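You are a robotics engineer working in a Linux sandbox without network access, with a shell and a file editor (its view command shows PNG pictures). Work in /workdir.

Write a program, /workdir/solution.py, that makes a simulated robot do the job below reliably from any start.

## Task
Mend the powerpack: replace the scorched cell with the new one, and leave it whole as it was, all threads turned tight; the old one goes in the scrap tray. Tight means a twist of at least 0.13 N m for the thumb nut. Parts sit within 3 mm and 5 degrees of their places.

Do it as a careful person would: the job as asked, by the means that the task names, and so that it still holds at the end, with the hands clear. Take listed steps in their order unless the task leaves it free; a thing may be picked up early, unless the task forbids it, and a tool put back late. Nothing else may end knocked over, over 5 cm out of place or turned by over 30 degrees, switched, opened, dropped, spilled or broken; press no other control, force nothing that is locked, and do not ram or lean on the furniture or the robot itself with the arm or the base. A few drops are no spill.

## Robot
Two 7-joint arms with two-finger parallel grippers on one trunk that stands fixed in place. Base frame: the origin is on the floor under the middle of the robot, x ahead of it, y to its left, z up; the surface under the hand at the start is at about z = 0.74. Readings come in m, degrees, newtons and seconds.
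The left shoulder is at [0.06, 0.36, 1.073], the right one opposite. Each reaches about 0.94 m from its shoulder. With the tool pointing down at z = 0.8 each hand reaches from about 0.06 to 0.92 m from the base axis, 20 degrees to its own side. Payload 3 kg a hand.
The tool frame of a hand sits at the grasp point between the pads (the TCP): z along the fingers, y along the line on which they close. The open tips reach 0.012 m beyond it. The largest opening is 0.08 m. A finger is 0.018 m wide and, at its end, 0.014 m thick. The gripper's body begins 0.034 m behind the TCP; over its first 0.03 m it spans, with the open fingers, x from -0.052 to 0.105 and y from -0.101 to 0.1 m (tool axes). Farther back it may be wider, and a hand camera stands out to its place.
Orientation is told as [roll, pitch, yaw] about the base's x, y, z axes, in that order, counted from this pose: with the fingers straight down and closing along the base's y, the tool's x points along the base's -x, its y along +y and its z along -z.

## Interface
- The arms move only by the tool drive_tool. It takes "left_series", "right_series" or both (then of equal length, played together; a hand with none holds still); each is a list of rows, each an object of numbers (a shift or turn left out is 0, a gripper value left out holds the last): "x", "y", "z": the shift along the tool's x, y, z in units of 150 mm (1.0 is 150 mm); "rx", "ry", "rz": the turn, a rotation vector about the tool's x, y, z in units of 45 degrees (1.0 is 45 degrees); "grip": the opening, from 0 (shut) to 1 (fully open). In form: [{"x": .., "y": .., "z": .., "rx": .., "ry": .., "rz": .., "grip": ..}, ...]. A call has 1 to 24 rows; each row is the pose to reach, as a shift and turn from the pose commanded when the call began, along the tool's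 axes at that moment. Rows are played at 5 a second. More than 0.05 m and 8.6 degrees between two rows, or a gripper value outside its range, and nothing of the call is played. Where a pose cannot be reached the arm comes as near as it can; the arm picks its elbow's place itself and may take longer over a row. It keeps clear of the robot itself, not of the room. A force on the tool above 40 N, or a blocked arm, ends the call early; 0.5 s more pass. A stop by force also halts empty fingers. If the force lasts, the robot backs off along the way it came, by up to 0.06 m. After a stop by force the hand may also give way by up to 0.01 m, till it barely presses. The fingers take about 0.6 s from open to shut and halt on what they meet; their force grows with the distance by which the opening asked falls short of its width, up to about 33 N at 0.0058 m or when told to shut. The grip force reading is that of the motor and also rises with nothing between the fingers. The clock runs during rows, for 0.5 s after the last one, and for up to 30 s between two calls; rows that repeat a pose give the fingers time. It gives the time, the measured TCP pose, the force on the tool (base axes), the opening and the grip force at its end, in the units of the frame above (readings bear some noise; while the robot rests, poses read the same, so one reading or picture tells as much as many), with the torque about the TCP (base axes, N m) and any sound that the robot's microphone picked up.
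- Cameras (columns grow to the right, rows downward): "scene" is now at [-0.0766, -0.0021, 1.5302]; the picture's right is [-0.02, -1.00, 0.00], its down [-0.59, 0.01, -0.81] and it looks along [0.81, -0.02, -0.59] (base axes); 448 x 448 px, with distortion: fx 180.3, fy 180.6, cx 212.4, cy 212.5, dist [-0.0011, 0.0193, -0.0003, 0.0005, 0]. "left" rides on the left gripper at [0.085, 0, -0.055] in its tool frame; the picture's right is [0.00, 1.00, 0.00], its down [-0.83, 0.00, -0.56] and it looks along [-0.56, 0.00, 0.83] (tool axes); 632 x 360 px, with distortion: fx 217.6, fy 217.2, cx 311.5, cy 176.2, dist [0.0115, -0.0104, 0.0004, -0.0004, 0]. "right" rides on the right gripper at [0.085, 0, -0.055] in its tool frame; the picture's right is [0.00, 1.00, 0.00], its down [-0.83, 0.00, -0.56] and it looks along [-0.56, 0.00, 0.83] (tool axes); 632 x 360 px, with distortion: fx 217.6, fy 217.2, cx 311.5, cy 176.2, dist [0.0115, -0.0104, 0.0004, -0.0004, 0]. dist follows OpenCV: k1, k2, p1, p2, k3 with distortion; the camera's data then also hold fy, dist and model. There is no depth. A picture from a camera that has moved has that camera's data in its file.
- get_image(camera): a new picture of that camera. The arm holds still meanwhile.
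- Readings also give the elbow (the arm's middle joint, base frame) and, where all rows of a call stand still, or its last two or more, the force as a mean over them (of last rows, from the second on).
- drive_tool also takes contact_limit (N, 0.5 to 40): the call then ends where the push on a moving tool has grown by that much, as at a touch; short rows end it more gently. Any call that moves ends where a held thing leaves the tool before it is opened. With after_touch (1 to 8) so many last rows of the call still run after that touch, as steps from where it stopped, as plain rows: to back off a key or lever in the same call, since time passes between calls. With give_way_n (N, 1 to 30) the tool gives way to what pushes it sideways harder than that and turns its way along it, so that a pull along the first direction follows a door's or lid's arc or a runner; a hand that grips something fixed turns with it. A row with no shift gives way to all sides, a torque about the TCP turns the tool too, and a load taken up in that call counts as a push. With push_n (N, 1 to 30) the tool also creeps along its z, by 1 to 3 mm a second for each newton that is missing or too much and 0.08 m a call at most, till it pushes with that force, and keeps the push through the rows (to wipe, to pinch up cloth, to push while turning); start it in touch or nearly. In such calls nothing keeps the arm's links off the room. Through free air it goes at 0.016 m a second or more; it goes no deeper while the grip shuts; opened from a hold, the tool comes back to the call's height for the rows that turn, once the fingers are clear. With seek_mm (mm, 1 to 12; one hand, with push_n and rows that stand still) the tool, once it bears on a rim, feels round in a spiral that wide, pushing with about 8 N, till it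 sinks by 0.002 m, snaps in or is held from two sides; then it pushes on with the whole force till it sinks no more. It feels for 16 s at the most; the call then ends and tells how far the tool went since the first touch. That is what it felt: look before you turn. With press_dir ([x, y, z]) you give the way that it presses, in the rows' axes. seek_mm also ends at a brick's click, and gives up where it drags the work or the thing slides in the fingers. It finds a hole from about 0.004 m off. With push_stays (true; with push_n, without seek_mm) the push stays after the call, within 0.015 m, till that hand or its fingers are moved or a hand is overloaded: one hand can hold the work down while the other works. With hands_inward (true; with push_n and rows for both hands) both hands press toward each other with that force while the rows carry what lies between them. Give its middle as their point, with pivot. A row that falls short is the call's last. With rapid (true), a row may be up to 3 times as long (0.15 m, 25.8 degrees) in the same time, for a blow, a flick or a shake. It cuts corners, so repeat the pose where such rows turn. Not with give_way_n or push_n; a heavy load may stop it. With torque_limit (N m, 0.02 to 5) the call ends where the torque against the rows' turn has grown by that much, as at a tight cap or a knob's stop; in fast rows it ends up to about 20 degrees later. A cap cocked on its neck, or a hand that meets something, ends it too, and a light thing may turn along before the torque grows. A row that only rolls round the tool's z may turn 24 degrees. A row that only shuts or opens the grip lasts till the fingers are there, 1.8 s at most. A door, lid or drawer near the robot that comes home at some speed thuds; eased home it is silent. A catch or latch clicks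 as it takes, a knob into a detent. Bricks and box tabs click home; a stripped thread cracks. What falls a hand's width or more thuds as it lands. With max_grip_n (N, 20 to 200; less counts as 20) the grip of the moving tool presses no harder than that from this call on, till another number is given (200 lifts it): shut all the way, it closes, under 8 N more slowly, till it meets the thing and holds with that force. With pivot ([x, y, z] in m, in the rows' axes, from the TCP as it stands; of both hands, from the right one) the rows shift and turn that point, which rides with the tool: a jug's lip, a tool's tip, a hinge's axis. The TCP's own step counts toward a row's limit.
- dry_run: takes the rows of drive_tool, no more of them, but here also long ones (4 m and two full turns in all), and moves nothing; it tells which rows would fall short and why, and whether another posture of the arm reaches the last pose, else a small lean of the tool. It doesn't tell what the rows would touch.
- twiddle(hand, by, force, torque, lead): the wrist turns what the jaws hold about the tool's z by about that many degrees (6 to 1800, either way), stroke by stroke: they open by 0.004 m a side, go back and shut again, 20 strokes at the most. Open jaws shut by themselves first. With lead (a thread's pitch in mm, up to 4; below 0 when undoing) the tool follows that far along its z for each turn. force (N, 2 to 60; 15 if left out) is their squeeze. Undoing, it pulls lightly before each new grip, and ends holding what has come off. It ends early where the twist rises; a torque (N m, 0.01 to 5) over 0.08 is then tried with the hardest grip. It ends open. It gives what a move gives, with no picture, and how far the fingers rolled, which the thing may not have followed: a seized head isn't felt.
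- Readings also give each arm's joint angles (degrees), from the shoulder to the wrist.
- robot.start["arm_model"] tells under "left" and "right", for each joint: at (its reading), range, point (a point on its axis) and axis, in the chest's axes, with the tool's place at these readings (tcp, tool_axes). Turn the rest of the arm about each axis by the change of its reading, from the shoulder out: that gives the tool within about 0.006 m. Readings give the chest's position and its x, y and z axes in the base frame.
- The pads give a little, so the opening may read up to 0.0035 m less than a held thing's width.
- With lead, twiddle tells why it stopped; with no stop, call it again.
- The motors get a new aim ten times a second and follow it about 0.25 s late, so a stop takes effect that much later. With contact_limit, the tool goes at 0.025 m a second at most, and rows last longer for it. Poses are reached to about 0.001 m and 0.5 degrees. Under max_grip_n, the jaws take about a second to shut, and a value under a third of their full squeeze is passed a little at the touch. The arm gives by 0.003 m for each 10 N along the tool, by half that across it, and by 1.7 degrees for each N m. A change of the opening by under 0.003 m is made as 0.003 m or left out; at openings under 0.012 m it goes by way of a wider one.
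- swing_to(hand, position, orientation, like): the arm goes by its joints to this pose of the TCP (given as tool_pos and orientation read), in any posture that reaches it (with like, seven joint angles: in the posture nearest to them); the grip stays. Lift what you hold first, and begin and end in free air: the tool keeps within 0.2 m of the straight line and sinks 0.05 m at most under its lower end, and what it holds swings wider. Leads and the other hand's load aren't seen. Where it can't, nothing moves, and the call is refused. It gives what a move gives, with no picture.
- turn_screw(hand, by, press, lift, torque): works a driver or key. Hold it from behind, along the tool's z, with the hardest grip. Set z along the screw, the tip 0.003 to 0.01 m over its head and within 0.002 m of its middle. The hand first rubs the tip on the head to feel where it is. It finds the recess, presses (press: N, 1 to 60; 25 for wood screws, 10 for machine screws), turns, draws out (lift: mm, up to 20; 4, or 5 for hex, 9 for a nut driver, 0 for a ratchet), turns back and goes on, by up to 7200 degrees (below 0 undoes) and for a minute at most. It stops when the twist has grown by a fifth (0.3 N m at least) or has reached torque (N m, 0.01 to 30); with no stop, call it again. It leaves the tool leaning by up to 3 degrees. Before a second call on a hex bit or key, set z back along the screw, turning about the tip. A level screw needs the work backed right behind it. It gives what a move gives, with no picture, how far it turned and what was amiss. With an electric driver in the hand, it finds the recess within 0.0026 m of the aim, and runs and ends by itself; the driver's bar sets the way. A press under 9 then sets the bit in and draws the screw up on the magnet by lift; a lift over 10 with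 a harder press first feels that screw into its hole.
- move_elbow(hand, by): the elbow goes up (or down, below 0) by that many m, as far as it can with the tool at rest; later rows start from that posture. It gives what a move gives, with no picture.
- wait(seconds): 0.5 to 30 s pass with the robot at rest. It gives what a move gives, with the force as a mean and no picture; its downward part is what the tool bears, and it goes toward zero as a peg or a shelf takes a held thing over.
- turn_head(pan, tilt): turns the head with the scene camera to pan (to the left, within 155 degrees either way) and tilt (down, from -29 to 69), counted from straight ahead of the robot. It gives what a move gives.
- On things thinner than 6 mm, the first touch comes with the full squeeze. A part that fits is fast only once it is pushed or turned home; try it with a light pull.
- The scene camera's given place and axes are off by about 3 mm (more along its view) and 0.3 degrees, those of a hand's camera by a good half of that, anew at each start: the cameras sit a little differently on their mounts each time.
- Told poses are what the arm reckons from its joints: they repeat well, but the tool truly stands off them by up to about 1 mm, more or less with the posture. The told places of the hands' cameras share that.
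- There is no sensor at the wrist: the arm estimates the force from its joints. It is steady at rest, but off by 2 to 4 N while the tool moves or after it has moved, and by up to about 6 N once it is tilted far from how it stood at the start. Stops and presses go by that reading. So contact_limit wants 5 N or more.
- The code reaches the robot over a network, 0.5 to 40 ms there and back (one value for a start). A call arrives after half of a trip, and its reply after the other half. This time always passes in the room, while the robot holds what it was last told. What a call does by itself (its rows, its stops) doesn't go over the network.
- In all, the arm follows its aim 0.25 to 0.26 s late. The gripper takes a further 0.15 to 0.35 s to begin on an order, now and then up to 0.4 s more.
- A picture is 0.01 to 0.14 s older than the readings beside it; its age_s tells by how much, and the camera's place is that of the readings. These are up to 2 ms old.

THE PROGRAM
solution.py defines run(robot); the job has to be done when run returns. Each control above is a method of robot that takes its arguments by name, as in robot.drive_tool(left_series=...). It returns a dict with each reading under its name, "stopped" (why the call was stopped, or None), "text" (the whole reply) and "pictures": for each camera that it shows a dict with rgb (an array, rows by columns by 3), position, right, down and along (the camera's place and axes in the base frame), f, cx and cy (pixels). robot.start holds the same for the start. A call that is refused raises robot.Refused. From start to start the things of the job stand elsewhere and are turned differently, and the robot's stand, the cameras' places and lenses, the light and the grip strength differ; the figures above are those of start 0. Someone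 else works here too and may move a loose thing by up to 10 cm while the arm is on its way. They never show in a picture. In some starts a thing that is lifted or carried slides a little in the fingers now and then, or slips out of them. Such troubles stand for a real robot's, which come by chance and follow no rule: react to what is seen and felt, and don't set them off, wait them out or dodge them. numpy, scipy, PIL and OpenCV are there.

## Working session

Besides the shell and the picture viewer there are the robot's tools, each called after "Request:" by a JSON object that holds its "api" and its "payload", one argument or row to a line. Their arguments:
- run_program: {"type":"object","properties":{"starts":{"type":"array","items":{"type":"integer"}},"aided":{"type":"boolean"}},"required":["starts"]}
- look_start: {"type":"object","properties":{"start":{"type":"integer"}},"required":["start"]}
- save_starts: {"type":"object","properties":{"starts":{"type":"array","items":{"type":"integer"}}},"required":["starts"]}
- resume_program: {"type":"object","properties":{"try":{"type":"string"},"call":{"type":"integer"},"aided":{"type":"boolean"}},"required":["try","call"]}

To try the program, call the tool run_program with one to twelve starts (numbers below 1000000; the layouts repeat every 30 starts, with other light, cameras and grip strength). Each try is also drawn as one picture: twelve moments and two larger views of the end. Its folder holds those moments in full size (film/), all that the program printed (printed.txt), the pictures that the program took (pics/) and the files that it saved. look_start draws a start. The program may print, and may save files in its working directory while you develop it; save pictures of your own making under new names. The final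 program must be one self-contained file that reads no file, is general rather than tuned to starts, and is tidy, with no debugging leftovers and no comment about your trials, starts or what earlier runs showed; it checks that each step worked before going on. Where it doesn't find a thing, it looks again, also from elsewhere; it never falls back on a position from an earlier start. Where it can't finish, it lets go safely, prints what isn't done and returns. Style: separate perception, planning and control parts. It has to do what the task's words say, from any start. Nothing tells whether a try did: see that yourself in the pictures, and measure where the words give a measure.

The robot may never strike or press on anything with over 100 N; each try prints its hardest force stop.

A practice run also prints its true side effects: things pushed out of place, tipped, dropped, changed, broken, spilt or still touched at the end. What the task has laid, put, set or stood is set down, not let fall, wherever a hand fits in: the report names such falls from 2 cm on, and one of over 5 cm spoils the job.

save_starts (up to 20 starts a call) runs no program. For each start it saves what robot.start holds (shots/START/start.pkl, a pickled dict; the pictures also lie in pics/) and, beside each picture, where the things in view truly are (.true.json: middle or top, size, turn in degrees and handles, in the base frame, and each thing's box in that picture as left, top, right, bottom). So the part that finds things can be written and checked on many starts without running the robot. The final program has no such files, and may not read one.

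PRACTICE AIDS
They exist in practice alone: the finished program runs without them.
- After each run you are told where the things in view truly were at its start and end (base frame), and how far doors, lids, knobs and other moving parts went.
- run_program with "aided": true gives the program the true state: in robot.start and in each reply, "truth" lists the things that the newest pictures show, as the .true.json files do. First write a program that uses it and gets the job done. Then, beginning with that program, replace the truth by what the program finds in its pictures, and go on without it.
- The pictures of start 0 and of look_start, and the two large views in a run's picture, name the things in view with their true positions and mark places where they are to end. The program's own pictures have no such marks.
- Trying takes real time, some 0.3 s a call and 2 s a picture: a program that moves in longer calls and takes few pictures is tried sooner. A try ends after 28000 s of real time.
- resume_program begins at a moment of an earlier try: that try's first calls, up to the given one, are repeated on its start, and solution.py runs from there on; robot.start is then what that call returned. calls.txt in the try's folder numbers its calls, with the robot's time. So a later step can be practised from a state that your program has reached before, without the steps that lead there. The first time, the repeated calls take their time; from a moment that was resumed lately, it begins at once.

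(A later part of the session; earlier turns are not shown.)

```bash
cd /workdir; ls; ls dev; wc -l src/*; cat src/00_head.py src/10_geometry.py
```

```text
__pycache__
brief.sh
dev
mk.sh
mont.py
old
pics
runs
shots
solution.py
src
start0
tab.py
v
base.py
c1.py
c2.py
e1.py
e10.py
e11.py
e2.py
e3.py
e4.py
e5.py
e6.py
e7.py
e8.py
e9.py
ed.py
f1.py
f2.py
g1.py
g2.py
g3.py
g4.py
g5.py
g6.py
hand0.py
holds.py
hook.py
l1.py
l2.py
l3.py
l4.py
m1.py
m2.py
n1.py
n2.py
n3.py
n4.py
n5.py
n6.py
o1.py
o2.py
o3.py
o4.py
ph.py
show.py
t1.py
t10.py
t11.py
t12.py
t13.py
t14.py
t15.py
t16.py
t2.py
t3.py
t4.py
t5.py
t6.py
t7.py
t8.py
t9.py
tools.py
tr.py
u1.py
u2.py
u3.py
u4.py
u5.py
u6.py
u7.py
u8.py
u9.py
v1.py
v2.py
v3.py
v4.py
v5.py
w1.py
w2.py
w3.py
w4.py
x1.py
x2.py
x_cell.py
x_chaos.py
x_flip.py
x_grip.py
x_hold.py
x_nuts.py
x_photo.py
x_res.py
x_samples.py
x_stud.py
x_torque.py
x_torque2.py
x_turn.py
x_twist.py
   20 src/00_head.py
  415 src/10_geometry.py
  325 src/20_percept.py
  280 src/30_plan.py
  182 src/40_control.py
  589 src/50_job.py
 1811 total
"""Replace the scorched cell of the powerpack and close the pack again.

Parts of this file:
  geometry    poses, and the sizes, shapes and colours of the things
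  perception  finds the things in the pictures of the hand cameras
  planning    chooses free places and ways to hold the hand
  control     moves the arms and works the fingers
  the job     the steps in their order, each with its check
"""

import copy
from collections import Counter
from functools import partial
from itertools import chain, product

import cv2
import numpy as np
from scipy import ndimage
from scipy.spatial.transform import Rotation

# ======================================================================== geometry
# Lengths are in m and angles in degrees. A pose is [x, y, z, roll, pitch, yaw]. A thing's own frame
# has its origin in the middle of its underside and x along its length. A hand's frame has its origin
# at the TCP, z from the fingertips toward the wrist, and the camera on the side of -x.

TABLE = 0.74
ENDS = (-1, 1)
STUD_X, STUD_TOP = 0.063, 0.099
SOCKET_X = (-0.0338, -0.0113, 0.0113, 0.0338)
SOCKET_FLOOR, HOLDER_TOP = 0.008, 0.030
CELL_RADIUS, CELL_NECK, CELL_TOP = 0.0088, 0.058, 0.065
FRAME_SEAT, FRAME_HEIGHT = 0.066, 0.009
LID_SEAT, LID_HEIGHT = 0.075, 0.015
NUT_SEAT, NUT_HEIGHT, NUT_RADIUS = 0.090, 0.013, 0.01025
COLLAR_HEIGHT, COLLAR_RADIUS = 0.0033, 0.0055
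TRAY_FLOOR = 0.004
THREAD_PITCH, THREAD_LENGTH = 0.0008, 0.005


def turned(roll, pitch, yaw):
    """The rotation by these angles about the x, y and z axes, in that order."""
    angles = np.radians([roll, pitch, yaw])
    (cr, cp, cy), (sr, sp, sy) = np.cos(angles), np.sin(angles)
    return np.array([[cy * cp, cy * sp * sr - sy * cr, cy * sp * cr + sy * sr],
                     [sy * cp, sy * sp * sr + cy * cr, sy * sp * cr - cy * sr],
                     [-sp, cp * sr, cp * cr]])


def nearest_turn(angle, wanted, period):
    """The angle, changed by whole periods so that it lies nearest to the wanted one."""
    return angle + period * np.round((wanted - angle) / period)


def at(x=0.0, y=0.0, z=0.0, roll=0.0, pitch=0.0, yaw=0.0):
    return np.array([x, y, z, roll, pitch, yaw], float)


def to_base(pose, points):
    """Points given in the frame of the pose, in the frame in which the pose is given."""
    return np.asarray(points, float) @ turned(*pose[3:]).T + pose[:3]


def to_own(pose, points):
    return (np.asarray(points, float) - pose[:3]) @ turned(*pose[3:])


def pose_of(position, axes):
    roll, pitch, yaw = np.degrees([np.arctan2(axes[2, 1], axes[2, 2]), np.arcsin(np.clip(-axes[2, 0], -1, 1)),
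                                   np.arctan2(axes[1, 0], axes[0, 0])])
    return at(*position, roll, pitch, nearest_turn(yaw, 90, 360))


def compose(frame, pose):
    """A pose given in the frame, in the frame in which that is given."""
    return pose_of(to_base(frame, pose[:3]), turned(*frame[3:]) @ turned(*pose[3:]))


def relative(frame, pose):
    return pose_of(to_own(frame, pose[:3]), turned(*frame[3:]).T @ turned(*pose[3:]))


def tilt(pose):
    """The angle between the pose's z and the z of the frame in which it is given."""
    return np.degrees(np.arccos(np.clip(turned(*pose[3:])[2, 2], -1, 1)))


def apart(one, other):
    """The level distance of two poses or places."""
    return np.linalg.norm(np.asarray(one)[..., :2] - np.asarray(other)[..., :2], axis=-1)


def unit(vectors):
    return vectors / np.maximum(np.linalg.norm(vectors, axis=-1, keepdims=True), 1e-12)


def lattice(xs, ys, zs):
    return np.stack(np.meshgrid(xs, ys, zs, indexing="ij"), axis=-1).reshape(-1, 3)


def ring(radius, z, x=0.0, count=12):
    angle = np.linspace(0, 2 * np.pi, count, endpoint=False)
    return np.stack([x + radius * np.cos(angle), radius * np.sin(angle), np.full(count, z)], axis=1)


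def border(length, width, z, count=28):
    """Points all round a level rectangle."""
    steps = np.linspace(0, 2 * (length + width), count, endpoint=False)
    corners = np.cumsum([0, length, width, length, width])
    x, y = np.interp(steps, corners, [-1, 1, 1, -1, -1]), np.interp(steps, corners, [-1, -1, 1, 1, -1])
    return np.stack([x * length / 2, y * width / 2, np.full(count, z)], axis=1)


class Solid:
    """A part of a thing. Its `trait` is what it has more of than its surroundings in a picture
    (None: it only hides others); `rim` uses the edge of the end in view instead of its silhouette."""

    SPACING = 0.002

    def __init__(self, x, low, high, trait, rim):
        self.x, self.low, self.high, self.trait, self.rim = x, low, high, trait, rim

    @staticmethod
    def _span(start, ray, low, high):
        ray = np.where(np.abs(ray) < 1e-9, 1e-9, ray)
        a, b = (low - start) / ray, (high - start) / ray
        return np.minimum(a, b), np.maximum(a, b)

    def hides(self, eye, points, margin):
        """Which points lie behind this solid, grown by the margin."""
        ray = points - eye
        enter, leave = self._span(eye[2], ray[:, 2], self.low - margin, self.high + margin)
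        side_enter, side_leave = self._side_span(eye[:2] - (self.x, 0.0), ray[:, :2], margin)
        enter, leave = np.maximum(enter, side_enter), np.minimum(leave, side_leave)
        return (enter < leave) & (leave > 0) & (enter < 1 - 2 * abs(margin) / np.linalg.norm(ray, axis=1))


class Box(Solid):
    def __init__(self, length, width, low, high, trait, rim=False, rounding=0.0):
        super().__init__(0.0, low, high, trait, rim)
        self.half = np.array([length, width, high - low]) / 2
        self.rounding = rounding
        self.hull = lattice([-length / 2, length / 2], [-width / 2, width / 2], [low, high])

    def _side_span(self, start, ray, margin):
        enter, leave = self._span(start, ray, -self.half[:2] - margin, self.half[:2] + margin)
        return enter.max(axis=1), leave.min(axis=1)

    def outline(self, eye):
        """Points of the outline as seen from the eye, its direction there and the way outward."""
        middle, core, axes = np.array([0.0, 0.0, (self.low + self.high) / 2]), self.half - self.rounding, np.eye(3)
        strokes = []
        for along, a, b in ((0, 1, 2), (1, 0, 2), (2, 0, 1)):
            steps = np.arange(-core[along] + self.SPACING, core[along] - self.SPACING / 2, self.SPACING)
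            for sign_a, sign_b in ((1, 1), (1, -1), (-1, 1), (-1, -1)):
                face_a, face_b = sign_a * axes[a], sign_b * axes[b]
                corner = middle + core * (face_a + face_b)
                if self.rim:
                    wanted, outward = b == 2 and sign_b > 0, face_a
                else:
                    wanted, outward = (face_a @ (eye - corner)) * (face_b @ (eye - corner)) < 0, face_a + face_b
                if wanted and len(steps):
                    points = corner + steps[:, None] * axes[along]
                    normal = unit(np.cross(axes[along], eye - points))
                    normal *= np.sign(normal @ outward)[:, None]
                    strokes.append((points + self.rounding * normal, np.tile(axes[along], (len(steps), 1)), normal))
        return [np.concatenate(column) for column in zip(*strokes)]


class Drum(Solid):
    def __init__(self, x, radius, low, high, trait, rim=False):
        super().__init__(x, low, high, trait, rim)
        self.radius = radius
        self.hull = np.concatenate([ring(radius, low, x), ring(radius, high, x)])

    def _side_span(self, start, ray, margin):
        a, b = np.maximum((ray ** 2).sum(axis=1), 1e-12), ray @ start
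        root = np.sqrt(np.maximum(b * b - a * (start @ start - (self.radius + margin) ** 2), 0.0))
        return (-b - root) / a, (-b + root) / a

    def outline(self, eye):
        """Points of the outline as seen from the eye, its direction there and the way outward."""
        axis, up = np.array([self.x, 0.0, 0.0]), np.array([0.0, 0.0, 1.0])
        angle = np.linspace(0, 2 * np.pi, max(12, int(8 * self.radius / self.SPACING)), endpoint=False)
        spoke = np.stack([np.cos(angle), np.sin(angle), 0 * angle], axis=1)
        facing = spoke @ (eye - axis) > self.radius
        strokes = []
        for height, end_seen in ((self.high, eye[2] > self.high), (self.low, eye[2] < self.low)):
            wanted = np.full(len(angle), end_seen) if self.rim else facing != end_seen
            strokes.append((axis + self.radius * spoke[wanted] + height * up, np.cross(up, spoke[wanted]), spoke[wanted]))
        distance = np.linalg.norm((eye - axis)[:2])
        if not self.rim and distance > self.radius:
            heights = np.arange(self.low + self.SPACING, self.high - self.SPACING / 2, self.SPACING)
            for sign in (-1, 1):
                side = np.arctan2(eye[1], eye[0] - self.x) + sign * np.arccos(self.radius / distance)
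                normal = np.tile([np.cos(side), np.sin(side), 0.0], (len(heights), 1))
                strokes.append((axis + self.radius * normal + heights[:, None] * up, np.tile(up, (len(heights), 1)), normal))
        return [np.concatenate(column) for column in zip(*strokes)]


class Crest(Drum):
    """A shiny drum that lies with its x upward. It mirrors the table but for its crest, whose ends show."""

    def outline(self, eye):
        spoke = ring(1.0, 0.0, count=int(10 * self.radius / self.SPACING))
        spoke = np.tile(spoke[spoke @ unit(unit(eye * (1, 1, 0)) + (1.0, 0.0, 0.0)) > 0.75], (2, 1))
        outward = np.repeat([[0.0, 0.0, -1.0], [0.0, 0.0, 1.0]], len(spoke) // 2, axis=0)
        return self.radius * spoke + np.where(outward > 0, self.high, self.low) * (0, 0, 1), np.cross(outward, spoke), outward


def nut_shape(x=0.0, low=0.0, trait="grey", lying=False):
    neck, top = low + COLLAR_HEIGHT, low + NUT_HEIGHT
    hole = Drum(x, 0.0024, low, top, "dark", rim=True)
    if lying:
        return [Crest(x, NUT_RADIUS, neck, top, trait), Crest(x, COLLAR_RADIUS, low, top - 0.002, trait), hole]
    return [Drum(x, NUT_RADIUS, neck, top, trait, rim=True), hole]


def cell_shape(x=0.0, low=0.0, sleeve="green", cap="grey"):
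    return [Drum(x, CELL_RADIUS, low + 0.001, low + CELL_NECK, sleeve),
            Drum(x, CELL_RADIUS, low + CELL_NECK, low + CELL_TOP, cap, rim=cap == "dark")]


def frame_shape(low=0.0):
    return [Box(0.146, 0.034, low, low + FRAME_HEIGHT, "red")]


def lid_shape(low=0.0):
    return [Box(0.1563, 0.044, low - 0.001, low + LID_HEIGHT, "dark", rounding=0.0019)]


def end_marks(colour, least, length, width, z):
    """Marks just inside both ends of a level rectangle."""
    return [(colour, least, lattice(end * (length / 2 - np.array([0.004, 0.008])), np.linspace(-0.4, 0.4, 5) * width, [z]))
            for end in ENDS]


class Thing:
    """A thing of the job. Its pose is where it was last seen; None while it is in a hand or in its place
    on the pack. It is `lost` as long as it has to be looked for, and `strayed` from a fall till it has
    been set down upright again.

    period     the turn after which it has the same outline; 0 if it is round
    rest       the height of its origin and its pitch as it lies
    play       how far each part of its pose may be from a guess
    trust      how much a sight of it counts, next to one in its usual state
    shape      its solids
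    marks      (colour, least share, points): what a picture has to show where it is
    details    more such marks, which have to be in full view once it is placed exactly
    surround   the colour that shows around it
    underside  the shapes that show on top if it is upside down
    width      its size between the fingers
    look_at    the height of the TCP over its middle for a close look
    hold_at    the height of the TCP over its underside when it is held
    waist      the height over its underside at which it is held if it has fallen over
    leans      the pitches of the hand that picks it up and sets it down to stand it up"""

    period, look_at, hold_at, trust, details, surround, underside = 0, 0.08, 0.0135, 1.0, (), "ground", None
    rest, play = (TABLE, 0.0), (0.02, 0.02, 0, 0, 0, 20)

    def __init__(self, name):
        self.name, self.pose, self.lost, self.strayed = name, None, False, False

    @property
    def hull(self):
        return np.concatenate([solid.hull for solid in self.shape])

    @property
    def relief(self):
        """The corners of each block that a hand has to keep out of."""
        return [solid.hull for solid in self.shape]

    @property
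    def middle(self):
        return to_base(self.pose, (self.hull.min(axis=0) + self.hull.max(axis=0)) / 2)

    @property
    def floor(self):
        """The height of its lowest point."""
        return to_base(self.pose, self.hull)[:, 2].min()

    def but(self, **changes):
        twin = copy.copy(self)
        vars(twin).update(changes)
        return twin

    def states(self):
        """The thing in each state in which it may be met."""
        return [self]


class Nut(Thing):
    """A knurled disc on a collar. Its steel mirrors the table, so only what faces upward shows."""

    width, hold_at, waist, leans, play = 2 * NUT_RADIUS, 0.014, 0.0076, (-30.0, 45.0), (0.02, 0.02, 0, 0, 0, 0)
    shape = nut_shape()

    def states(self):
        """Upright; after a fall also upside down or on its side, and on the pack's lid as well."""
        on_table, on_lid = self._states_on(TABLE, "steel", "grey", "ground"), self._states_on(TABLE + NUT_SEAT, "pale", "pale", "no pale")
        return on_table + on_lid if self.strayed else on_table[:1]

    def _states_on(self, floor, colour, trait, surround):
        def flat(height, pitch, disc, hole, radius):
            return self.but(
                rest=(floor + height, pitch), shape=nut_shape(trait=trait), surround=surround,
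                marks=((colour, 0.6, ring(radius, disc)), ("no " + colour, 0.5, ring(0.018, 0.008))),
                details=(("hole", 0.5, ring(0.0003, hole, count=4)), ("no hole", 0.6, ring(radius, disc)),
                         ("no " + colour, 0.55, ring(0.015, disc))))

        crest = partial(lattice, [0.0095], np.linspace(-0.004, 0.004, 5))
        lying = self.but(
            rest=(floor + NUT_RADIUS, -90.0), shape=nut_shape(trait="shiny", lying=True), surround=surround,
            play=(0.004, 0.004, 0, 0, 0, 30), trust=0.65, details=(("no hole", 0.0, crest([0.008])),),
            marks=((colour, 0.45, crest([0.005, 0.008, 0.011])), ("no " + colour, 0.4, crest([0.0, 0.016])),
                   ("no " + colour, 0.6, ring(0.018, 0.005)[:, ::-1] + (0.0, 0.0, 0.008))))
        return [flat(0.0, 0.0, NUT_HEIGHT, NUT_HEIGHT, 0.0068), flat(NUT_HEIGHT, -180.0, COLLAR_HEIGHT, 0.0, 0.0082), lying]


class Cell(Thing):
    width, hold_at, waist, leans, play = 2 * CELL_RADIUS, 0.063, 0.05, (-20.0, 70.0), Nut.play
    SLEEVE = np.concatenate([ring(0.005, z, count=4) for z in (0.006, 0.018, 0.03)])
    CAP = lattice([0.003, 0.006], [-0.003, 0.0, 0.003], [0.0625])
    AROUND = ("ground", 0.3, ring(0.018, 0.02))
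    shape = lying_shape = cell_shape()
    marks = lying_marks = (("green", 0.35, SLEEVE), ("pale", 0.25, CAP), AROUND)

    def states(self):
        """Upright, or lying with its x upward."""
        return [self, self.but(rest=(TABLE + CELL_RADIUS, -90.0), shape=self.lying_shape, marks=self.lying_marks, play=Thing.play, trust=0.85)]


class ScorchedCell(Cell):
    """Its sleeve is brown and sooty; its cap is black on top and pale at the side."""

    shape, lying_shape = cell_shape(sleeve="dark", cap="dark"), cell_shape(sleeve="foreign", cap="pale")
    marks = (("brown", 0.35, Cell.SLEEVE), ("no ground", 0.25, Cell.CAP), Cell.AROUND)
    lying_marks = (("no ground", 0.2, Cell.SLEEVE), ("rust", 0.04, Cell.SLEEVE), ("steel", 0.2, Cell.CAP), Cell.AROUND,
                   *(("no table", 0.4, ring(0.004, z, count=8)) for z in (0.016, 0.024, 0.032, 0.04, 0.048)))


class Plate(Thing):
    """A flat part that goes over the studs."""

    period, look_at, colour, rests = 180, 0.11, None, (0.0,)

    def states(self):
        """Level; after a fall also askew on something else, and partly hidden."""
        length, width, top = np.ptp(self.hull[:, 0]), self.width, self.hull[:, 2].max()
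        askew = self.but(
            play=(0.02, 0.02, 0.008, 10, 5, 20), trust=0.75, surround="no " + self.colour,
            marks=((self.colour, 0.6, border(0.10, 0.7 * width, top, 10)), *end_marks(self.colour, 0.4, length, width, top),
                   ("no " + self.colour, 0.5, border(length + 0.024, width + 0.026, top, 14))))
        return ([self.but(rest=(TABLE + height, 0.0)) for height in self.rests]
                + [askew.but(rest=(TABLE + height, 0.0)) for height in (0.006, 0.018, LID_SEAT) if self.strayed])


class Frame(Plate):
    width, colour = 0.034, "orange"
    shape = frame_shape()
    marks = (("orange", 0.7, border(0.10, 0.026, FRAME_HEIGHT, 10)), *end_marks("orange", 0.5, 0.146, 0.034, FRAME_HEIGHT),
             ("no orange", 0.7, border(0.17, 0.06, FRAME_HEIGHT, 14)))
    underside = [Drum(x, 0.0093, FRAME_HEIGHT, FRAME_HEIGHT, "dark", rim=True) for x in SOCKET_X]


class Lid(Plate):
    """Its lettering is on the side of its +x. The frame may cling to it and then lies under it."""

    width, colour, rests = 0.044, "dark", (0.0, FRAME_HEIGHT)
    shape = lid_shape()
    marks = (("dark", 0.7, border(0.10, 0.034, LID_HEIGHT, 10)), *end_marks("dark", 0.6, 0.156, 0.044, LID_HEIGHT),
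             ("wood", 0.4, border(0.18, 0.07, LID_HEIGHT, 14)))
    underside = [Drum(x, 0.004, LID_HEIGHT, LID_HEIGHT, "gold", rim=True) for x in SOCKET_X]
    LETTERING = lattice(np.linspace(0.004, 0.036, 17), np.linspace(-0.011, 0.011, 12), [LID_HEIGHT])


class Tray(Thing):
    period = 180
    shape = [Box(0.100, 0.075, 0.0, 0.025, "red", rounding=0.002)]
    relief = [lattice([-0.05, 0.05], [-0.0375, 0.0375], [TRAY_FLOOR]),
              *(lattice([end * 0.05], [-0.0375, 0.0375], [0.025]) for end in ENDS),
              *(lattice([-0.05, 0.05], [end * 0.0375], [0.025]) for end in ENDS)]
    marks = (("red", 0.5, border(0.05, 0.04, 0.015, 8)), ("red", 0.6, border(0.09, 0.065, 0.025)),
             ("no red", 0.5, border(0.116, 0.091, 0.025)))

    def contains(self, thing, pose):
        middle = to_own(self.pose, to_base(pose, thing.hull).mean(axis=0))
        return abs(middle[0]) < 0.045 and abs(middle[1]) < 0.033


def studs(pack_pose):
    return to_base(pack_pose, [[end * STUD_X, 0.0, 0.0] for end in ENDS])


class Pack(Thing):
    """The powerpack with what is on it: `cells` tells for each filled socket whether its cell is
    scorched, `nuts` for each end with a nut how high that stands above its seat."""

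    period, look_at = 180, 0.14

    def __init__(self, name):
        super().__init__(name)
        self.frame = self.lid = True
        self.cells, self.nuts = dict.fromkeys(range(len(SOCKET_X)), False), dict.fromkeys(ENDS, 0.0)

    def states(self):
        """With the lid on top, with the frame on top, and open; and with the nuts that were last seen on it."""
        bare = [self.but(lid=lid, frame=frame, nuts={}) for lid, frame in ((True, self.frame), (False, True), (False, False))]
        return bare + ([self.but()] if self.nuts else [])

    @property
    def shape(self):
        solids = [Box(0.154, 0.0546, 0.0, SOCKET_FLOOR, "pale", rim=True), Box(0.104, 0.030, SOCKET_FLOOR, HOLDER_TOP, "dark")]
        for end in ENDS:
            solids += [Drum(end * STUD_X, 0.0045, SOCKET_FLOOR, 0.045, None), Drum(end * STUD_X, 0.0025, 0.045, STUD_TOP, None)]
        for socket, scorched in self.cells.items():
            traits = ("dark", "dark") if scorched else ("green", None if self.frame else "pale")
            solids += cell_shape(SOCKET_X[socket], SOCKET_FLOOR, *traits)
        for end, rise in self.nuts.items():
            solids += nut_shape(end * STUD_X, NUT_SEAT + rise, "pale")
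        if self.lid:
            return solids + [Box(0.146, 0.034, FRAME_SEAT, LID_SEAT, None)] + lid_shape(LID_SEAT)
        return solids + (frame_shape(FRAME_SEAT) if self.frame else [])

    @property
    def marks(self):
        plate = [*end_marks("no ground", 0.6, 0.154, 0.054, SOCKET_FLOOR), ("ground", 0.1, border(0.18, 0.08, 0.0))]
        if self.lid:
            nuts = [("pale", 0.4, ring(0.0068, NUT_SEAT + NUT_HEIGHT + rise, end * STUD_X, 8)) for end, rise in self.nuts.items()]
            return [("dark", 0.7, border(0.08, 0.034, NUT_SEAT, 10)), *nuts, *end_marks("dark", 0.25, 0.156, 0.05, NUT_SEAT),
                    ("wood", 0.15, border(0.18, 0.07, NUT_SEAT, 14)), *plate]
        if self.frame:
            return [("orange", 0.6, border(0.10, 0.026, LID_SEAT, 10)), *end_marks("orange", 0.4, 0.146, 0.034, LID_SEAT), *plate]
        tops = [ring(0.006, SOCKET_FLOOR + CELL_TOP, SOCKET_X[socket], 6) for socket, scorched in self.cells.items() if not scorched]
        return [("no wood", 0.75, border(0.10, 0.04, SOCKET_FLOOR, 10)), ("pale", 0.4, np.concatenate(tops)), *plate]
```

```bash
cd /workdir; cat src/30_plan.py src/40_control.py
```

```text
# ======================================================================== planning

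SHOULDERS = {"right": (0.06, -0.36), "left": (0.06, 0.36)}
WRISTS = {"right": 90.0, "left": -90.0}
LEAST_REACH, REACH, SHOULDER_ROOM, WRIST_RANGE = 0.28, 0.77, 0.22, 120.0
RESTS = {"right": at(0.35, -0.50, 1.10), "left": at(0.35, 0.58, 1.10)}
VIEWPOINTS = ([at(x, y, 1.06) for x, y in ((0.40, -0.10), (0.40, 0.20), (0.56, 0.20), (0.56, -0.10))]
              + [at(x, y, 1.06, yaw=180) for x, y in ((0.58, -0.10), (0.58, 0.15), (0.42, 0.20), (0.42, -0.10))]
              + [at(0.55, 0.20, 1.06, yaw=90), at(0.68, 0.0, 1.06, yaw=90), at(0.50, -0.30, 1.06)])
MEETING = at(0.42, 0.0, 1.0, pitch=-80.0)
CLEAR_HEIGHT = TABLE + 0.125
FULL_OPENING, FINGER_ROOM = 0.08, 0.017
LEAN = 20.0


def reaches(side, place):
    """Whether the arm gets to the place, and keeps off the other arm's shoulder there."""
    own, other = (apart(place, np.multiply(SHOULDERS[side], (1, sign))) for sign in (1, -1))
    return (own >= LEAST_REACH) & (own <= REACH) & (other >= SHOULDER_ROOM)


def turns_to(side, yaw):
    """Whether the wrist can take this yaw."""
    return abs(nearest_turn(yaw - WRISTS[side], 0, 360)) <= WRIST_RANGE


def can_take(side, pose):
    """Whether the arm can take this pose close over the table. A flat hand has to point toward the arm's shoulder."""
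    wrist = to_base(pose, [0.0, 0.0, 0.2])
    inward = apart(pose, SHOULDERS[side]) - apart(wrist, SHOULDERS[side])
    return reaches(side, pose) and reaches(side, wrist) and turns_to(side, pose[5]) and (pose[4] < 2.5 * LEAN or inward < -0.06)


def yaws_near(side, wanted):
    """Yaws that the wrist can take, the nearest to the wanted one first."""
    return sorted(WRISTS[side] + np.arange(-WRIST_RANGE, WRIST_RANGE + 1, 15.0), key=lambda yaw: abs(yaw - wanted))


def hand_points(opening):
    """Points on the hand, in its own frame: the fingers, the body, the camera with its mount, and the wrist."""
    parts = [lattice([-0.009, 0.009], [side * (opening / 2 + out) for side in ENDS for out in (0.0, thickness)], [z])
             for z, thickness in ((-0.012, 0.014), (0.008, 0.02), (0.028, 0.028))]
    across = np.linspace(-0.104, 0.104, 22)
    parts += [lattice([-0.026, -0.009, 0.009, 0.026], across, [0.03]), lattice([-0.033, 0.033], across, np.linspace(0.045, 0.125, 7))]
    parts += [lattice([x], [-0.022, -0.007, 0.007, 0.022], [z]) for x, z in (
        (-0.108, 0.07), (-0.1, 0.057), (-0.089, 0.044), (-0.078, 0.05), (-0.067, 0.057), (-0.055, 0.065), (-0.043, 0.074),
        (0.04, 0.04), (0.054, 0.04), (0.054, 0.062), (0.054, 0.084))]
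    return np.concatenate(parts + [ring(0.05, 0.12), ring(0.06, 0.16), ring(0.065, 0.2)])


def hand_over(thing, pose, yaw):
    """The hand's pose at which it holds the upright thing."""
    return at(pose[0], pose[1], pose[2] + thing.hold_at, yaw=yaw)


def leaning(pose, pitch):
    """The hand's pose, leaning so that the ends of the pads stay where they are and as high as they are."""
    tilted = at(*pose[:3], pitch=pitch, yaw=pose[5])
    tips = to_base(tilted, [[-0.009, 0.0, -0.012], [0.009, 0.0, -0.012]])
    return tilted + at(*0.005 * turned(*tilted[3:])[:2, 2], pose[2] - 0.012 - tips[:, 2].min())


def at_stud(pack_pose, end):
    """The pose over this stud of the pack at which a hand has its camera away from the other stud."""
    return compose(pack_pose, at(end * STUD_X, yaw=90 * (1 + end)))


def standing_up(thing, yaw):
    """The hand's pose at which it holds a fallen thing so that it can stand it up."""
    waist = to_base(thing.pose, [0.0, 0.0, thing.waist])
    return leaning(at(*waist[:2], thing.floor + Thing.hold_at, yaw=yaw), thing.leans[0])


def grips(thing, side, seat):
    """The poses at which a hand can pick the thing up, in groups, the best first: straight over it, or,
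    if it has fallen over, leaning so that it can be stood up."""
    pose, groups, any_yaw = thing.pose, [], yaws_near(side, WRISTS[side])
    if thing.period:
        if 40 < tilt(pose) < 140:
            return []
        depth = np.ptp(to_base(at(roll=pose[3]), thing.hull)[:, 2]) / 2
        spots = [at(*thing.middle + x * turned(*pose[3:])[:, 0]) + at(z=thing.hold_at - depth) for x in (0.0, 0.03, -0.03, 0.055, -0.055)]
        turns = [pose[5] - seat[5] + np.array([0, 180])]
    elif tilt(pose) < 45:
        spots, turns = [hand_over(thing, pose, 0.0)], [any_yaw]
    else:
        lying = tilt(pose) < 135
        groups = [[standing_up(thing, yaw) for yaw in ([pose[5]] if lying else any_yaw)]]
        spots = [at(*thing.middle[:2], thing.floor + Thing.hold_at)]
        turns = [pose[5] + np.array(yaws) for yaws in ([0, 180, 90, 270], [25, -25, 155, 205])] if lying else [any_yaw]
    groups += [[leaning(spot + at(yaw=yaw), pitch) for yaw in yaws] for yaws in turns for pitch in (0, LEAN, -LEAN, 2 * LEAN) for spot in spots]
    return [[grip for grip in group if can_take(side, grip)] for group in groups]


def attitudes(hand, turn):
    """The ways to set the held thing down, the best first, as poses over the origin. A round thing is
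    stood up as far as the hand can lean, and left to tip the last few degrees by itself."""
    thing, axes = hand.held, turned(*hand.hold[3:])

    def resting(pitch):
        hand_pose = hand.placing(at(pitch=pitch))
        return at(z=TABLE + hand.lowest(hand_pose) - hand_pose[2], pitch=pitch)

    if thing.period:
        pitch = 0.0 if axes[2, 2] > 0 else -180.0
        yaws = hand.aim[5] + (0.0 if axes[1, 1] > 0 else 180.0) + np.array([-90, 90] if turn else [0, -90, 90])
    else:
        most = nearest_turn(np.degrees(np.arctan2(axes[0, 2], axes[2, 2])), -90, 360) + thing.leans[1]
        pitches = [min(most, rest) for rest in (0.0, -90.0, -180.0) if axes[1, 1] > 0.95 and most > rest - 17]
        pitch = next((pitch for pitch in pitches if thing.but(pose=resting(pitch)).floor < TABLE + 0.005), -90.0)
        yaws = sorted(np.arange(0, 360, 30), key=lambda yaw: abs(nearest_turn(yaw - hand.aim[5], 0, 360)))
    return [resting(pitch) + at(yaw=yaw) for yaw in yaws]


def settled(thing, pose):
    """The pose in which the thing comes to rest on the table from this one."""
    level = at(*pose[:2], pitch=nearest_turn(0.0, pose[4], 90), yaw=pose[5])
    return level + at(z=TABLE - to_base(level, thing.hull)[:, 2].min())


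def span(thing, hold):
    """The size of a thing between the fingers at this hold."""
    return np.ptp(to_base(hold, thing.hull)[:, 1])


def opening_for(thing, hold):
    return min(span(thing, hold) + FINGER_ROOM, FULL_OPENING)


class Table:
    """A map of the table: where it was seen bare, and how high it is built up elsewhere.
    It is `charted` where it was seen bare or by a thing of the job at some time."""

    STEP = 0.004
    XS, YS = np.arange(0.16, 0.96, STEP), np.arange(-0.6, 0.7, STEP)
    POINTS = lattice(XS, YS, [TABLE])
    MARGINS = ((0.05, 0.016), (0.028, 0.016), (0.014, 0.016), (0.014, 0.0))

    def __init__(self, things):
        self.things = things
        self.bare = np.zeros((len(self.XS), len(self.YS)), bool)
        self.charted = self.bare.copy()

    def note(self, view):
        self.bare |= (view.share("table", self.POINTS[:, None]) > 0.7).reshape(self.bare.shape)
        sure = self._known([thing for thing in self.things if thing.strayed]) > 0
        self.charted |= self.bare | ndimage.binary_dilation(sure, iterations=3)

    def still_free(self, view, thing, pose):
        """Whether the view shows the table bare where the thing is to lie; what is not, is noted."""
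        room = ndimage.distance_transform_edt(~self._footprint(to_base(pose, thing.hull))) * self.STEP < 0.012
        taken = room & (view.share("wood", self.POINTS[:, None]) < 0.3).reshape(self.bare.shape)
        if taken.sum() < 6:
            return True
        self.bare &= ~taken
        return False

    def _cells(self, points):
        cells = np.rint((points[:, :2] - self.POINTS[0, :2]) / self.STEP)
        return np.clip(cells, 0, np.array(self.bare.shape) - 1).astype(np.int32)

    def _footprint(self, points):
        return cv2.fillConvexPoly(np.zeros(self.bare.shape, np.uint8), cv2.convexHull(self._cells(points)[:, ::-1].copy()), 1) > 0

    def _known(self, without=()):
        heights = np.zeros(self.bare.shape)
        for thing in (thing for thing in self.things if thing.pose is not None and thing not in without):
            for hull in (to_base(thing.pose, points) for points in thing.relief):
                heights = np.maximum(heights, self._footprint(hull) * (hull[:, 2].max() - TABLE))
        return ndimage.maximum_filter(heights, 3)

    def _edge(self):
        """The row of the map at which the table begins; the floor in front of it may look like it."""
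        ahead = self.bare[:, np.abs(self.YS) < 0.15].mean(axis=1) > 0.7
        return np.argmax(ndimage.binary_opening(ahead, iterations=3))

    def heights(self, without=()):
        """How high things stand. What is neither bare nor known counts as the higher the broader it is."""
        strange = ~self.bare & ~ndimage.binary_dilation(self._known() > 0, iterations=2)
        strange[:self._edge()] = False
        guessed = np.minimum(0.015 + 1.4 * self.STEP * ndimage.distance_transform_edt(strange), 0.28) * strange
        return np.maximum(self._known(without), guessed)

    def _depth(self, heights, points):
        return max(0.0, float((heights[tuple(self._cells(points).T)] + TABLE - points[:, 2]).max()))

    def overlap(self, heights, hand_pose, opening):
        """How deep the hand would reach into what stands on the table."""
        return self._depth(heights, to_base(hand_pose, hand_points(opening)))

    def freest(self, hand_poses, opening, without=()):
        """The first of these poses among those that leave the hand the most room."""
        heights = self.heights(without)
        return min(hand_poses, key=lambda pose: round(self.overlap(heights, pose, opening), 3))

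    def grip(self, thing, sides, seat):
        """The side and the pose of the hand that gets at the thing best; None if no hand does."""
        heights = self.heights((thing,))
        maps = [ndimage.maximum_filter(heights, size) for size in (7, 3, 1)]
        for allowed, side in product((0.002, 0.009), sides):
            for group in grips(thing, side, seat):
                for built_up, pose in product(maps, group):
                    if self.overlap(built_up, pose, opening_for(thing, relative(pose, thing.pose))) < allowed:
                        return side, pose
        return None, None

    def vantage(self, thing, side, wanted):
        """The pose nearest to the wanted one at which the hand is free and its camera has the thing in sight."""
        heights, top = self.heights((thing,)), to_base(thing.pose, thing.hull)

        def hindrance(pose):
            rays = top + np.linspace(0.1, 1.0, 19)[:, None, None] * (to_base(pose, View.EYE) - top)
            return round(self.overlap(heights, pose - at(z=0.01), FULL_OPENING), 3), round(self._depth(heights, rays.reshape(-1, 3)), 2)

        yaws = [wanted[5]] + yaws_near(side, nearest_turn(wanted[5], WRISTS[side], 360))
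        return min((at(*wanted[:2], wanted[2] + up, yaw=yaw) for up in (0.0, 0.04, 0.08) for yaw in yaws if turns_to(side, yaw)), key=hindrance)

    def places(self, thing, near=None, radius=0.16, ruled_out=()):
        """The places at which to look for the thing; after a fall it can only be where nothing else stood."""
        wanted = (self.charted.ravel() | (not thing.strayed)) & (self.POINTS[:, 0] >= self.XS[self._edge()])
        if near is not None:
            wanted &= apart(self.POINTS, near) < radius
        for place in ruled_out:
            wanted &= apart(self.POINTS, place) > 0.015
        return self.POINTS[wanted]

    def others(self, thing):
        return [other for other in self.things if other is not thing and other.pose is not None and not other.lost]

    def _room(self, thing):
        """How far each place is from the nearest one that is not free for the thing."""
        free = self.bare & (self._known((thing,)) == 0)
        free[:self._edge()] = False
        return self.STEP * ndimage.distance_transform_edt(free)

    def lies_free(self, thing):
        return thing.floor < TABLE + 0.012 and self._room(thing)[self._footprint(to_base(thing.pose, thing.hull))].min() > 0.008

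    def parking(self, hand, near, turn):
        """A free place for the held thing from which it can be picked up again: near the given one,
        and best with nothing but the bare table on the way there. The margins around the thing and
        around the hand are as wide as the table allows."""
        thing, side = hand.held, hand.side
        room, ways = self._room(thing), attitudes(hand, turn)
        outline = np.concatenate([thing.hull, border(*np.ptp(thing.hull[:, :2], axis=0), 0.0)]) if thing.period else thing.hull
        for margin, hand_margin in self.MARGINS:
            heights = ndimage.maximum_filter(self.heights(), 1 + round(2 * hand_margin / self.STEP))
            points = self.POINTS[(room.ravel() > margin + thing.width / 2) & (self.POINTS[:, 0] > 0.33)][::3]
            points = points[reaches("right", points) & reaches(side, points)]
            routes = (points + share * (hand.aim[:3] - points) for share in np.linspace(0.1, 0.6, 6))
            crowding = sum(np.maximum(0.03 - room[tuple(self._cells(route).T)], 0.0) for route in routes)
            for point, way in product(points[np.argsort(apart(points, near) + crowding)], ways):
                pose = way + at(*point[:2])
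                if room[tuple(self._cells(to_base(pose, outline)).T)].min() > margin and can_take(side, hand.placing(pose)):
                    left = thing.but(pose=settled(thing, pose))
                    next_grip = [standing_up(left, pose[5])] if not thing.period and tilt(left.pose) > 45 else []
                    if all(can_take("right", grip) for grip in next_grip) and all(
                            self.overlap(heights, grip, thing.width + 2 * FINGER_ROOM) < 0.002 for grip in [hand.placing(pose), *next_grip]):
                        return pose
        return None

    def dragging(self, thing):
        """The side of the hand, its pose with the fingertips on top of the thing, and the shift
        that drags the thing toward the open table; None if no hand gets there."""
        heights, room = self.heights((thing,)), self._room(thing)
        ease = np.where(room > 0, np.minimum(room, 0.05), -0.1)
        covered = self.POINTS[self._footprint(to_base(thing.pose, thing.hull)).ravel()]
        shift = max((at(*way) for way in ring(0.09, 0.0, count=24)),
                    key=lambda way: sum(ease[tuple(self._cells(covered + share * way[:3]).T)].sum() for share in (0.2, 0.4, 0.7, 1.0)))
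        top = at(*thing.middle[:2], to_base(thing.pose, thing.hull)[:, 2].max() + 0.012)
        tall = ndimage.maximum_filter(heights * (heights > 0.028), 5)
        for side, pitch in product(SHOULDERS, (0, LEAN, 2 * LEAN)):
            for pose in (leaning(top + at(yaw=yaw), pitch) for yaw in yaws_near(side, WRISTS[side])):
                slipped_off = pose + at(z=TABLE + 0.012 - top[2])
                if can_take(side, pose) and can_take(side, pose + shift) and self.overlap(heights, pose, 0.0) < 0.002 and all(
                        self.overlap(tall, slipped_off + share * shift, 0.0) < 0.002 for share in np.linspace(0, 1, 8)):
                    return side, pose, shift
        return None, None, None


# ========================================================================= control


class Mishap(Exception):
    """A step went wrong in a way that another try may mend."""


class Hand:
    """One arm. `pose` is where it reads to be and `aim` where it is reckoned to be commanded.
    `held` is the thing in its fingers and `hold` that thing's pose in the frame of the hand."""

    TO_TOOL = np.array([-1.0, 1.0, -1.0])
    ROWS, SHIFT_UNIT, TURN_UNIT = 22, 0.15, 45.0
    TOUCH, PRESS = 6.0, 6.0

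    def __init__(self, robot, side):
        self.robot, self.side = robot, side
        self.mount, self.held, self.hold = np.zeros(6), None, None
        self._read(robot.start)
        self.aim = self.pose.copy()

    def _read(self, reply):
        self.pose = at(*reply[self.side + "_tool_pos"], *reply[self.side + "_orientation"])
        self.gap, self.rolled = reply[self.side + "_finger_gap"], reply.get("fingers rolled", 0.0)
        way = self.pose[:2] - SHOULDERS[self.side]
        wound = np.degrees(np.arctan2(way[1], way[0])) - np.sign(WRISTS[self.side]) * reply[self.side + "_joint angles"][6]
        self.pose[5] = nearest_turn(self.pose[5], wound, 360)

    def _call(self, control, end=None, **arguments):
        """Runs a control of the robot that should lead to the pose `end`; gives the reason if it stopped."""
        try:
            reply = control(**arguments)
        except self.robot.Refused as refusal:
            raise Mishap(f"the robot refused a move ({refusal})") from refusal
        self._read(reply)
        self.aim = self.pose.copy() if reply["stopped"] or end is None else end.copy()
        return reply["stopped"]

    def _drive(self, poses, opening=None, **options):
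        grip = {} if opening is None else {"grip": float(min(opening / FULL_OPENING, 1.0))}
        rows = {self.side + "_series": [dict(self._row(pose), **grip) for pose in poses]}
        return self._call(self.robot.drive_tool, poses[-1], **rows, **options)

    def _row(self, pose):
        shift = to_own(self.aim, pose[:3]) * self.TO_TOOL / self.SHIFT_UNIT
        turn = Rotation.from_matrix(turned(*self.aim[3:]).T @ turned(*pose[3:])).as_rotvec(degrees=True)
        return dict(zip(("x", "y", "z", "rx", "ry", "rz"), map(float, (*shift, *(turn * self.TO_TOOL / self.TURN_UNIT)))))

    def _line(self, end, step, opening=None, **options):
        way = end - self.aim
        count = int(np.ceil(max(np.linalg.norm(way[:3]) / step, np.linalg.norm(way[3:]) / 7.5, 1e-6)))
        poses = [self.aim + way * k / count for k in range(1, count + 1)] + [end]
        for first in range(0, len(poses), self.ROWS):
            stopped = self._drive(poses[first:first + self.ROWS], opening, **options)
            if stopped:
                self.check_fingers()
                return stopped
        return None

    def move(self, pose, opening=None, step=None):
        """Goes straight through free air."""
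        stopped = self._line(pose, step or (0.025 if self.held else 0.04), opening)
        if stopped or np.linalg.norm(self.pose[:3] - pose[:3]) > 0.006:
            self.aim = self.pose.copy()
            raise Mishap(f"the {self.side} hand did not get to its place ({stopped or 'out of reach'})")
        self.aim += 0.3 * (self.pose - self.aim)

    def move_level(self, height, step=None):
        """Goes straight up or down to this height."""
        self.move(at(*self.aim[:2], height, *self.aim[3:]), step=step)

    def lowest(self, pose):
        """How far the hand and what it holds reach below the TCP."""
        points = hand_points(self.gap)
        if self.held:
            points = np.concatenate([points, to_base(self.hold, self.held.hull)])
        return pose[2] - to_base(pose, points)[:, 2].min()

    def rise(self, height=0.0):
        height = max(height, CLEAR_HEIGHT + self.lowest(self.aim))
        if self.aim[2] < height - 0.002:
            self.move_level(height)

    def travel(self, pose, opening=None):
        """Goes up, across and down, and feels its way where things may stand; a short way it goes straight."""
        pose = at(*pose[:5], nearest_turn(pose[5], WRISTS[self.side], 360))
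        if apart(pose, self.aim) <= 0.012 and np.abs(pose[3:] - self.aim[3:]).max() <= 8:
            self.move(pose, opening)
            return
        height = max(pose[2], CLEAR_HEIGHT + self.lowest(pose))
        self.rise(height)
        self.move(at(*pose[:2], max(height, self.aim[2]), *pose[3:]), opening)
        if self.aim[2] > height + 0.001:
            self.move_level(height)
        if height > pose[2] + 0.001 and self.lower(pose[2], 0.005):
            raise Mishap(f"the {self.side} hand met something on the way down")

    def settle(self, pose):
        """Goes to the pose and makes up for what the arm falls short by."""
        for _ in range(3):
            self.travel(pose)
            if np.linalg.norm(self.pose[:3] - pose[:3]) < 0.0004:
                break
            self.aim[:3] = self.pose[:3]

    def reach(self, pose, opening):
        """Brings the open fingers down to this pose."""
        self.travel(pose + at(z=0.035), opening)
        self.settle(pose + at(z=0.02))
        if (self.lower(pose[2], 0.004) or 0.0) > pose[2] + 0.005:
            raise Mishap("the fingers met something on the way down")

    def lift(self, height):
        self.move_level(self.aim[2] + height, 0.006)

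    def lower(self, height, step=0.002):
        """Goes straight down to the height or till it touches; gives the height of a touch, else None."""
        for _ in range(4):
            before = self.pose[2]
            if not self._line(at(*self.aim[:2], height, *self.aim[3:]), step, contact_limit=self.TOUCH):
                return None
            if before - self.pose[2] < 0.0015:
                break
        return self.pose[2]

    def drag(self, shift):
        """Goes level by the shift while the fingertips press down on what they touch."""
        down = to_own(self.aim, self.aim[:3] - (0.0, 0.0, 1.0)) * self.TO_TOOL
        self._line(self.aim + shift, 0.005, push_n=self.PRESS, press_dir=down.tolist())
        self.aim = self.pose.copy()

    def set_opening(self, opening):
        self._drive([self.aim], opening)

    def holds(self):
        return abs(self.gap - span(self.held, at(*self.hold[:5], nearest_turn(0.0, self.hold[5], 90)))) < 0.0045

    def check_fingers(self):
        """Gives up the held thing as lost if the fingers have shut past it."""
        if self.held and not self.holds():
            thing = self.held
            thing.pose = at(*self.pose[:2], TABLE, yaw=self.pose[5] + self.hold[5])
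            thing.lost = thing.strayed = True
            self.release()
            raise Mishap(f"the {thing.name} has left the fingers")

    def pinch(self, width):
        """Shuts the fingers on a part of the pack that is this wide."""
        self.set_opening(0.0)
        if abs(self.gap - width) > 0.003:
            raise Mishap("the fingers did not get hold of the pack")

    def take(self, thing, pose):
        """Shuts the fingers on the thing, which is at this pose and lines up with them."""
        self.set_opening(0.0)
        has_heading = thing.period or 45 < tilt(pose) < 135
        pose = at(*pose[:3], nearest_turn(0.0, pose[3], 180), pose[4], nearest_turn(self.pose[5], pose[5], 90) if has_heading else self.pose[5])
        self.held, self.hold = thing, relative(at(*self.pose[:3], 0.0, *self.pose[4:]), pose)
        self.hold[1] -= to_base(self.hold, thing.hull)[:, 1].mean()
        if not self.holds():
            self.release()
            raise Mishap(f"the fingers did not get the {thing.name}")
        thing.pose = None

    def release(self):
        self.set_opening(opening_for(self.held, self.hold))
        self.held = self.hold = None

    def placing(self, pose):
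        """The hand's pose that puts the held thing at this pose."""
        return compose(pose, relative(self.hold, at()))

    def twiddle(self, angle, torque, squeeze=30):
        """Turns the nut between the fingers by the angle at most (below 0: undoes it); gives why it stopped."""
        lead = float(np.sign(angle)) * THREAD_PITCH * 1000
        return self._call(self.robot.twiddle, hand=self.side, by=angle, force=squeeze, torque=torque, lead=lead) or ""

    def look(self):
        picture = self.robot.get_image(camera=self.side)["pictures"][self.side]
        return View(picture, self.pose, self.mount, self.gap)
```

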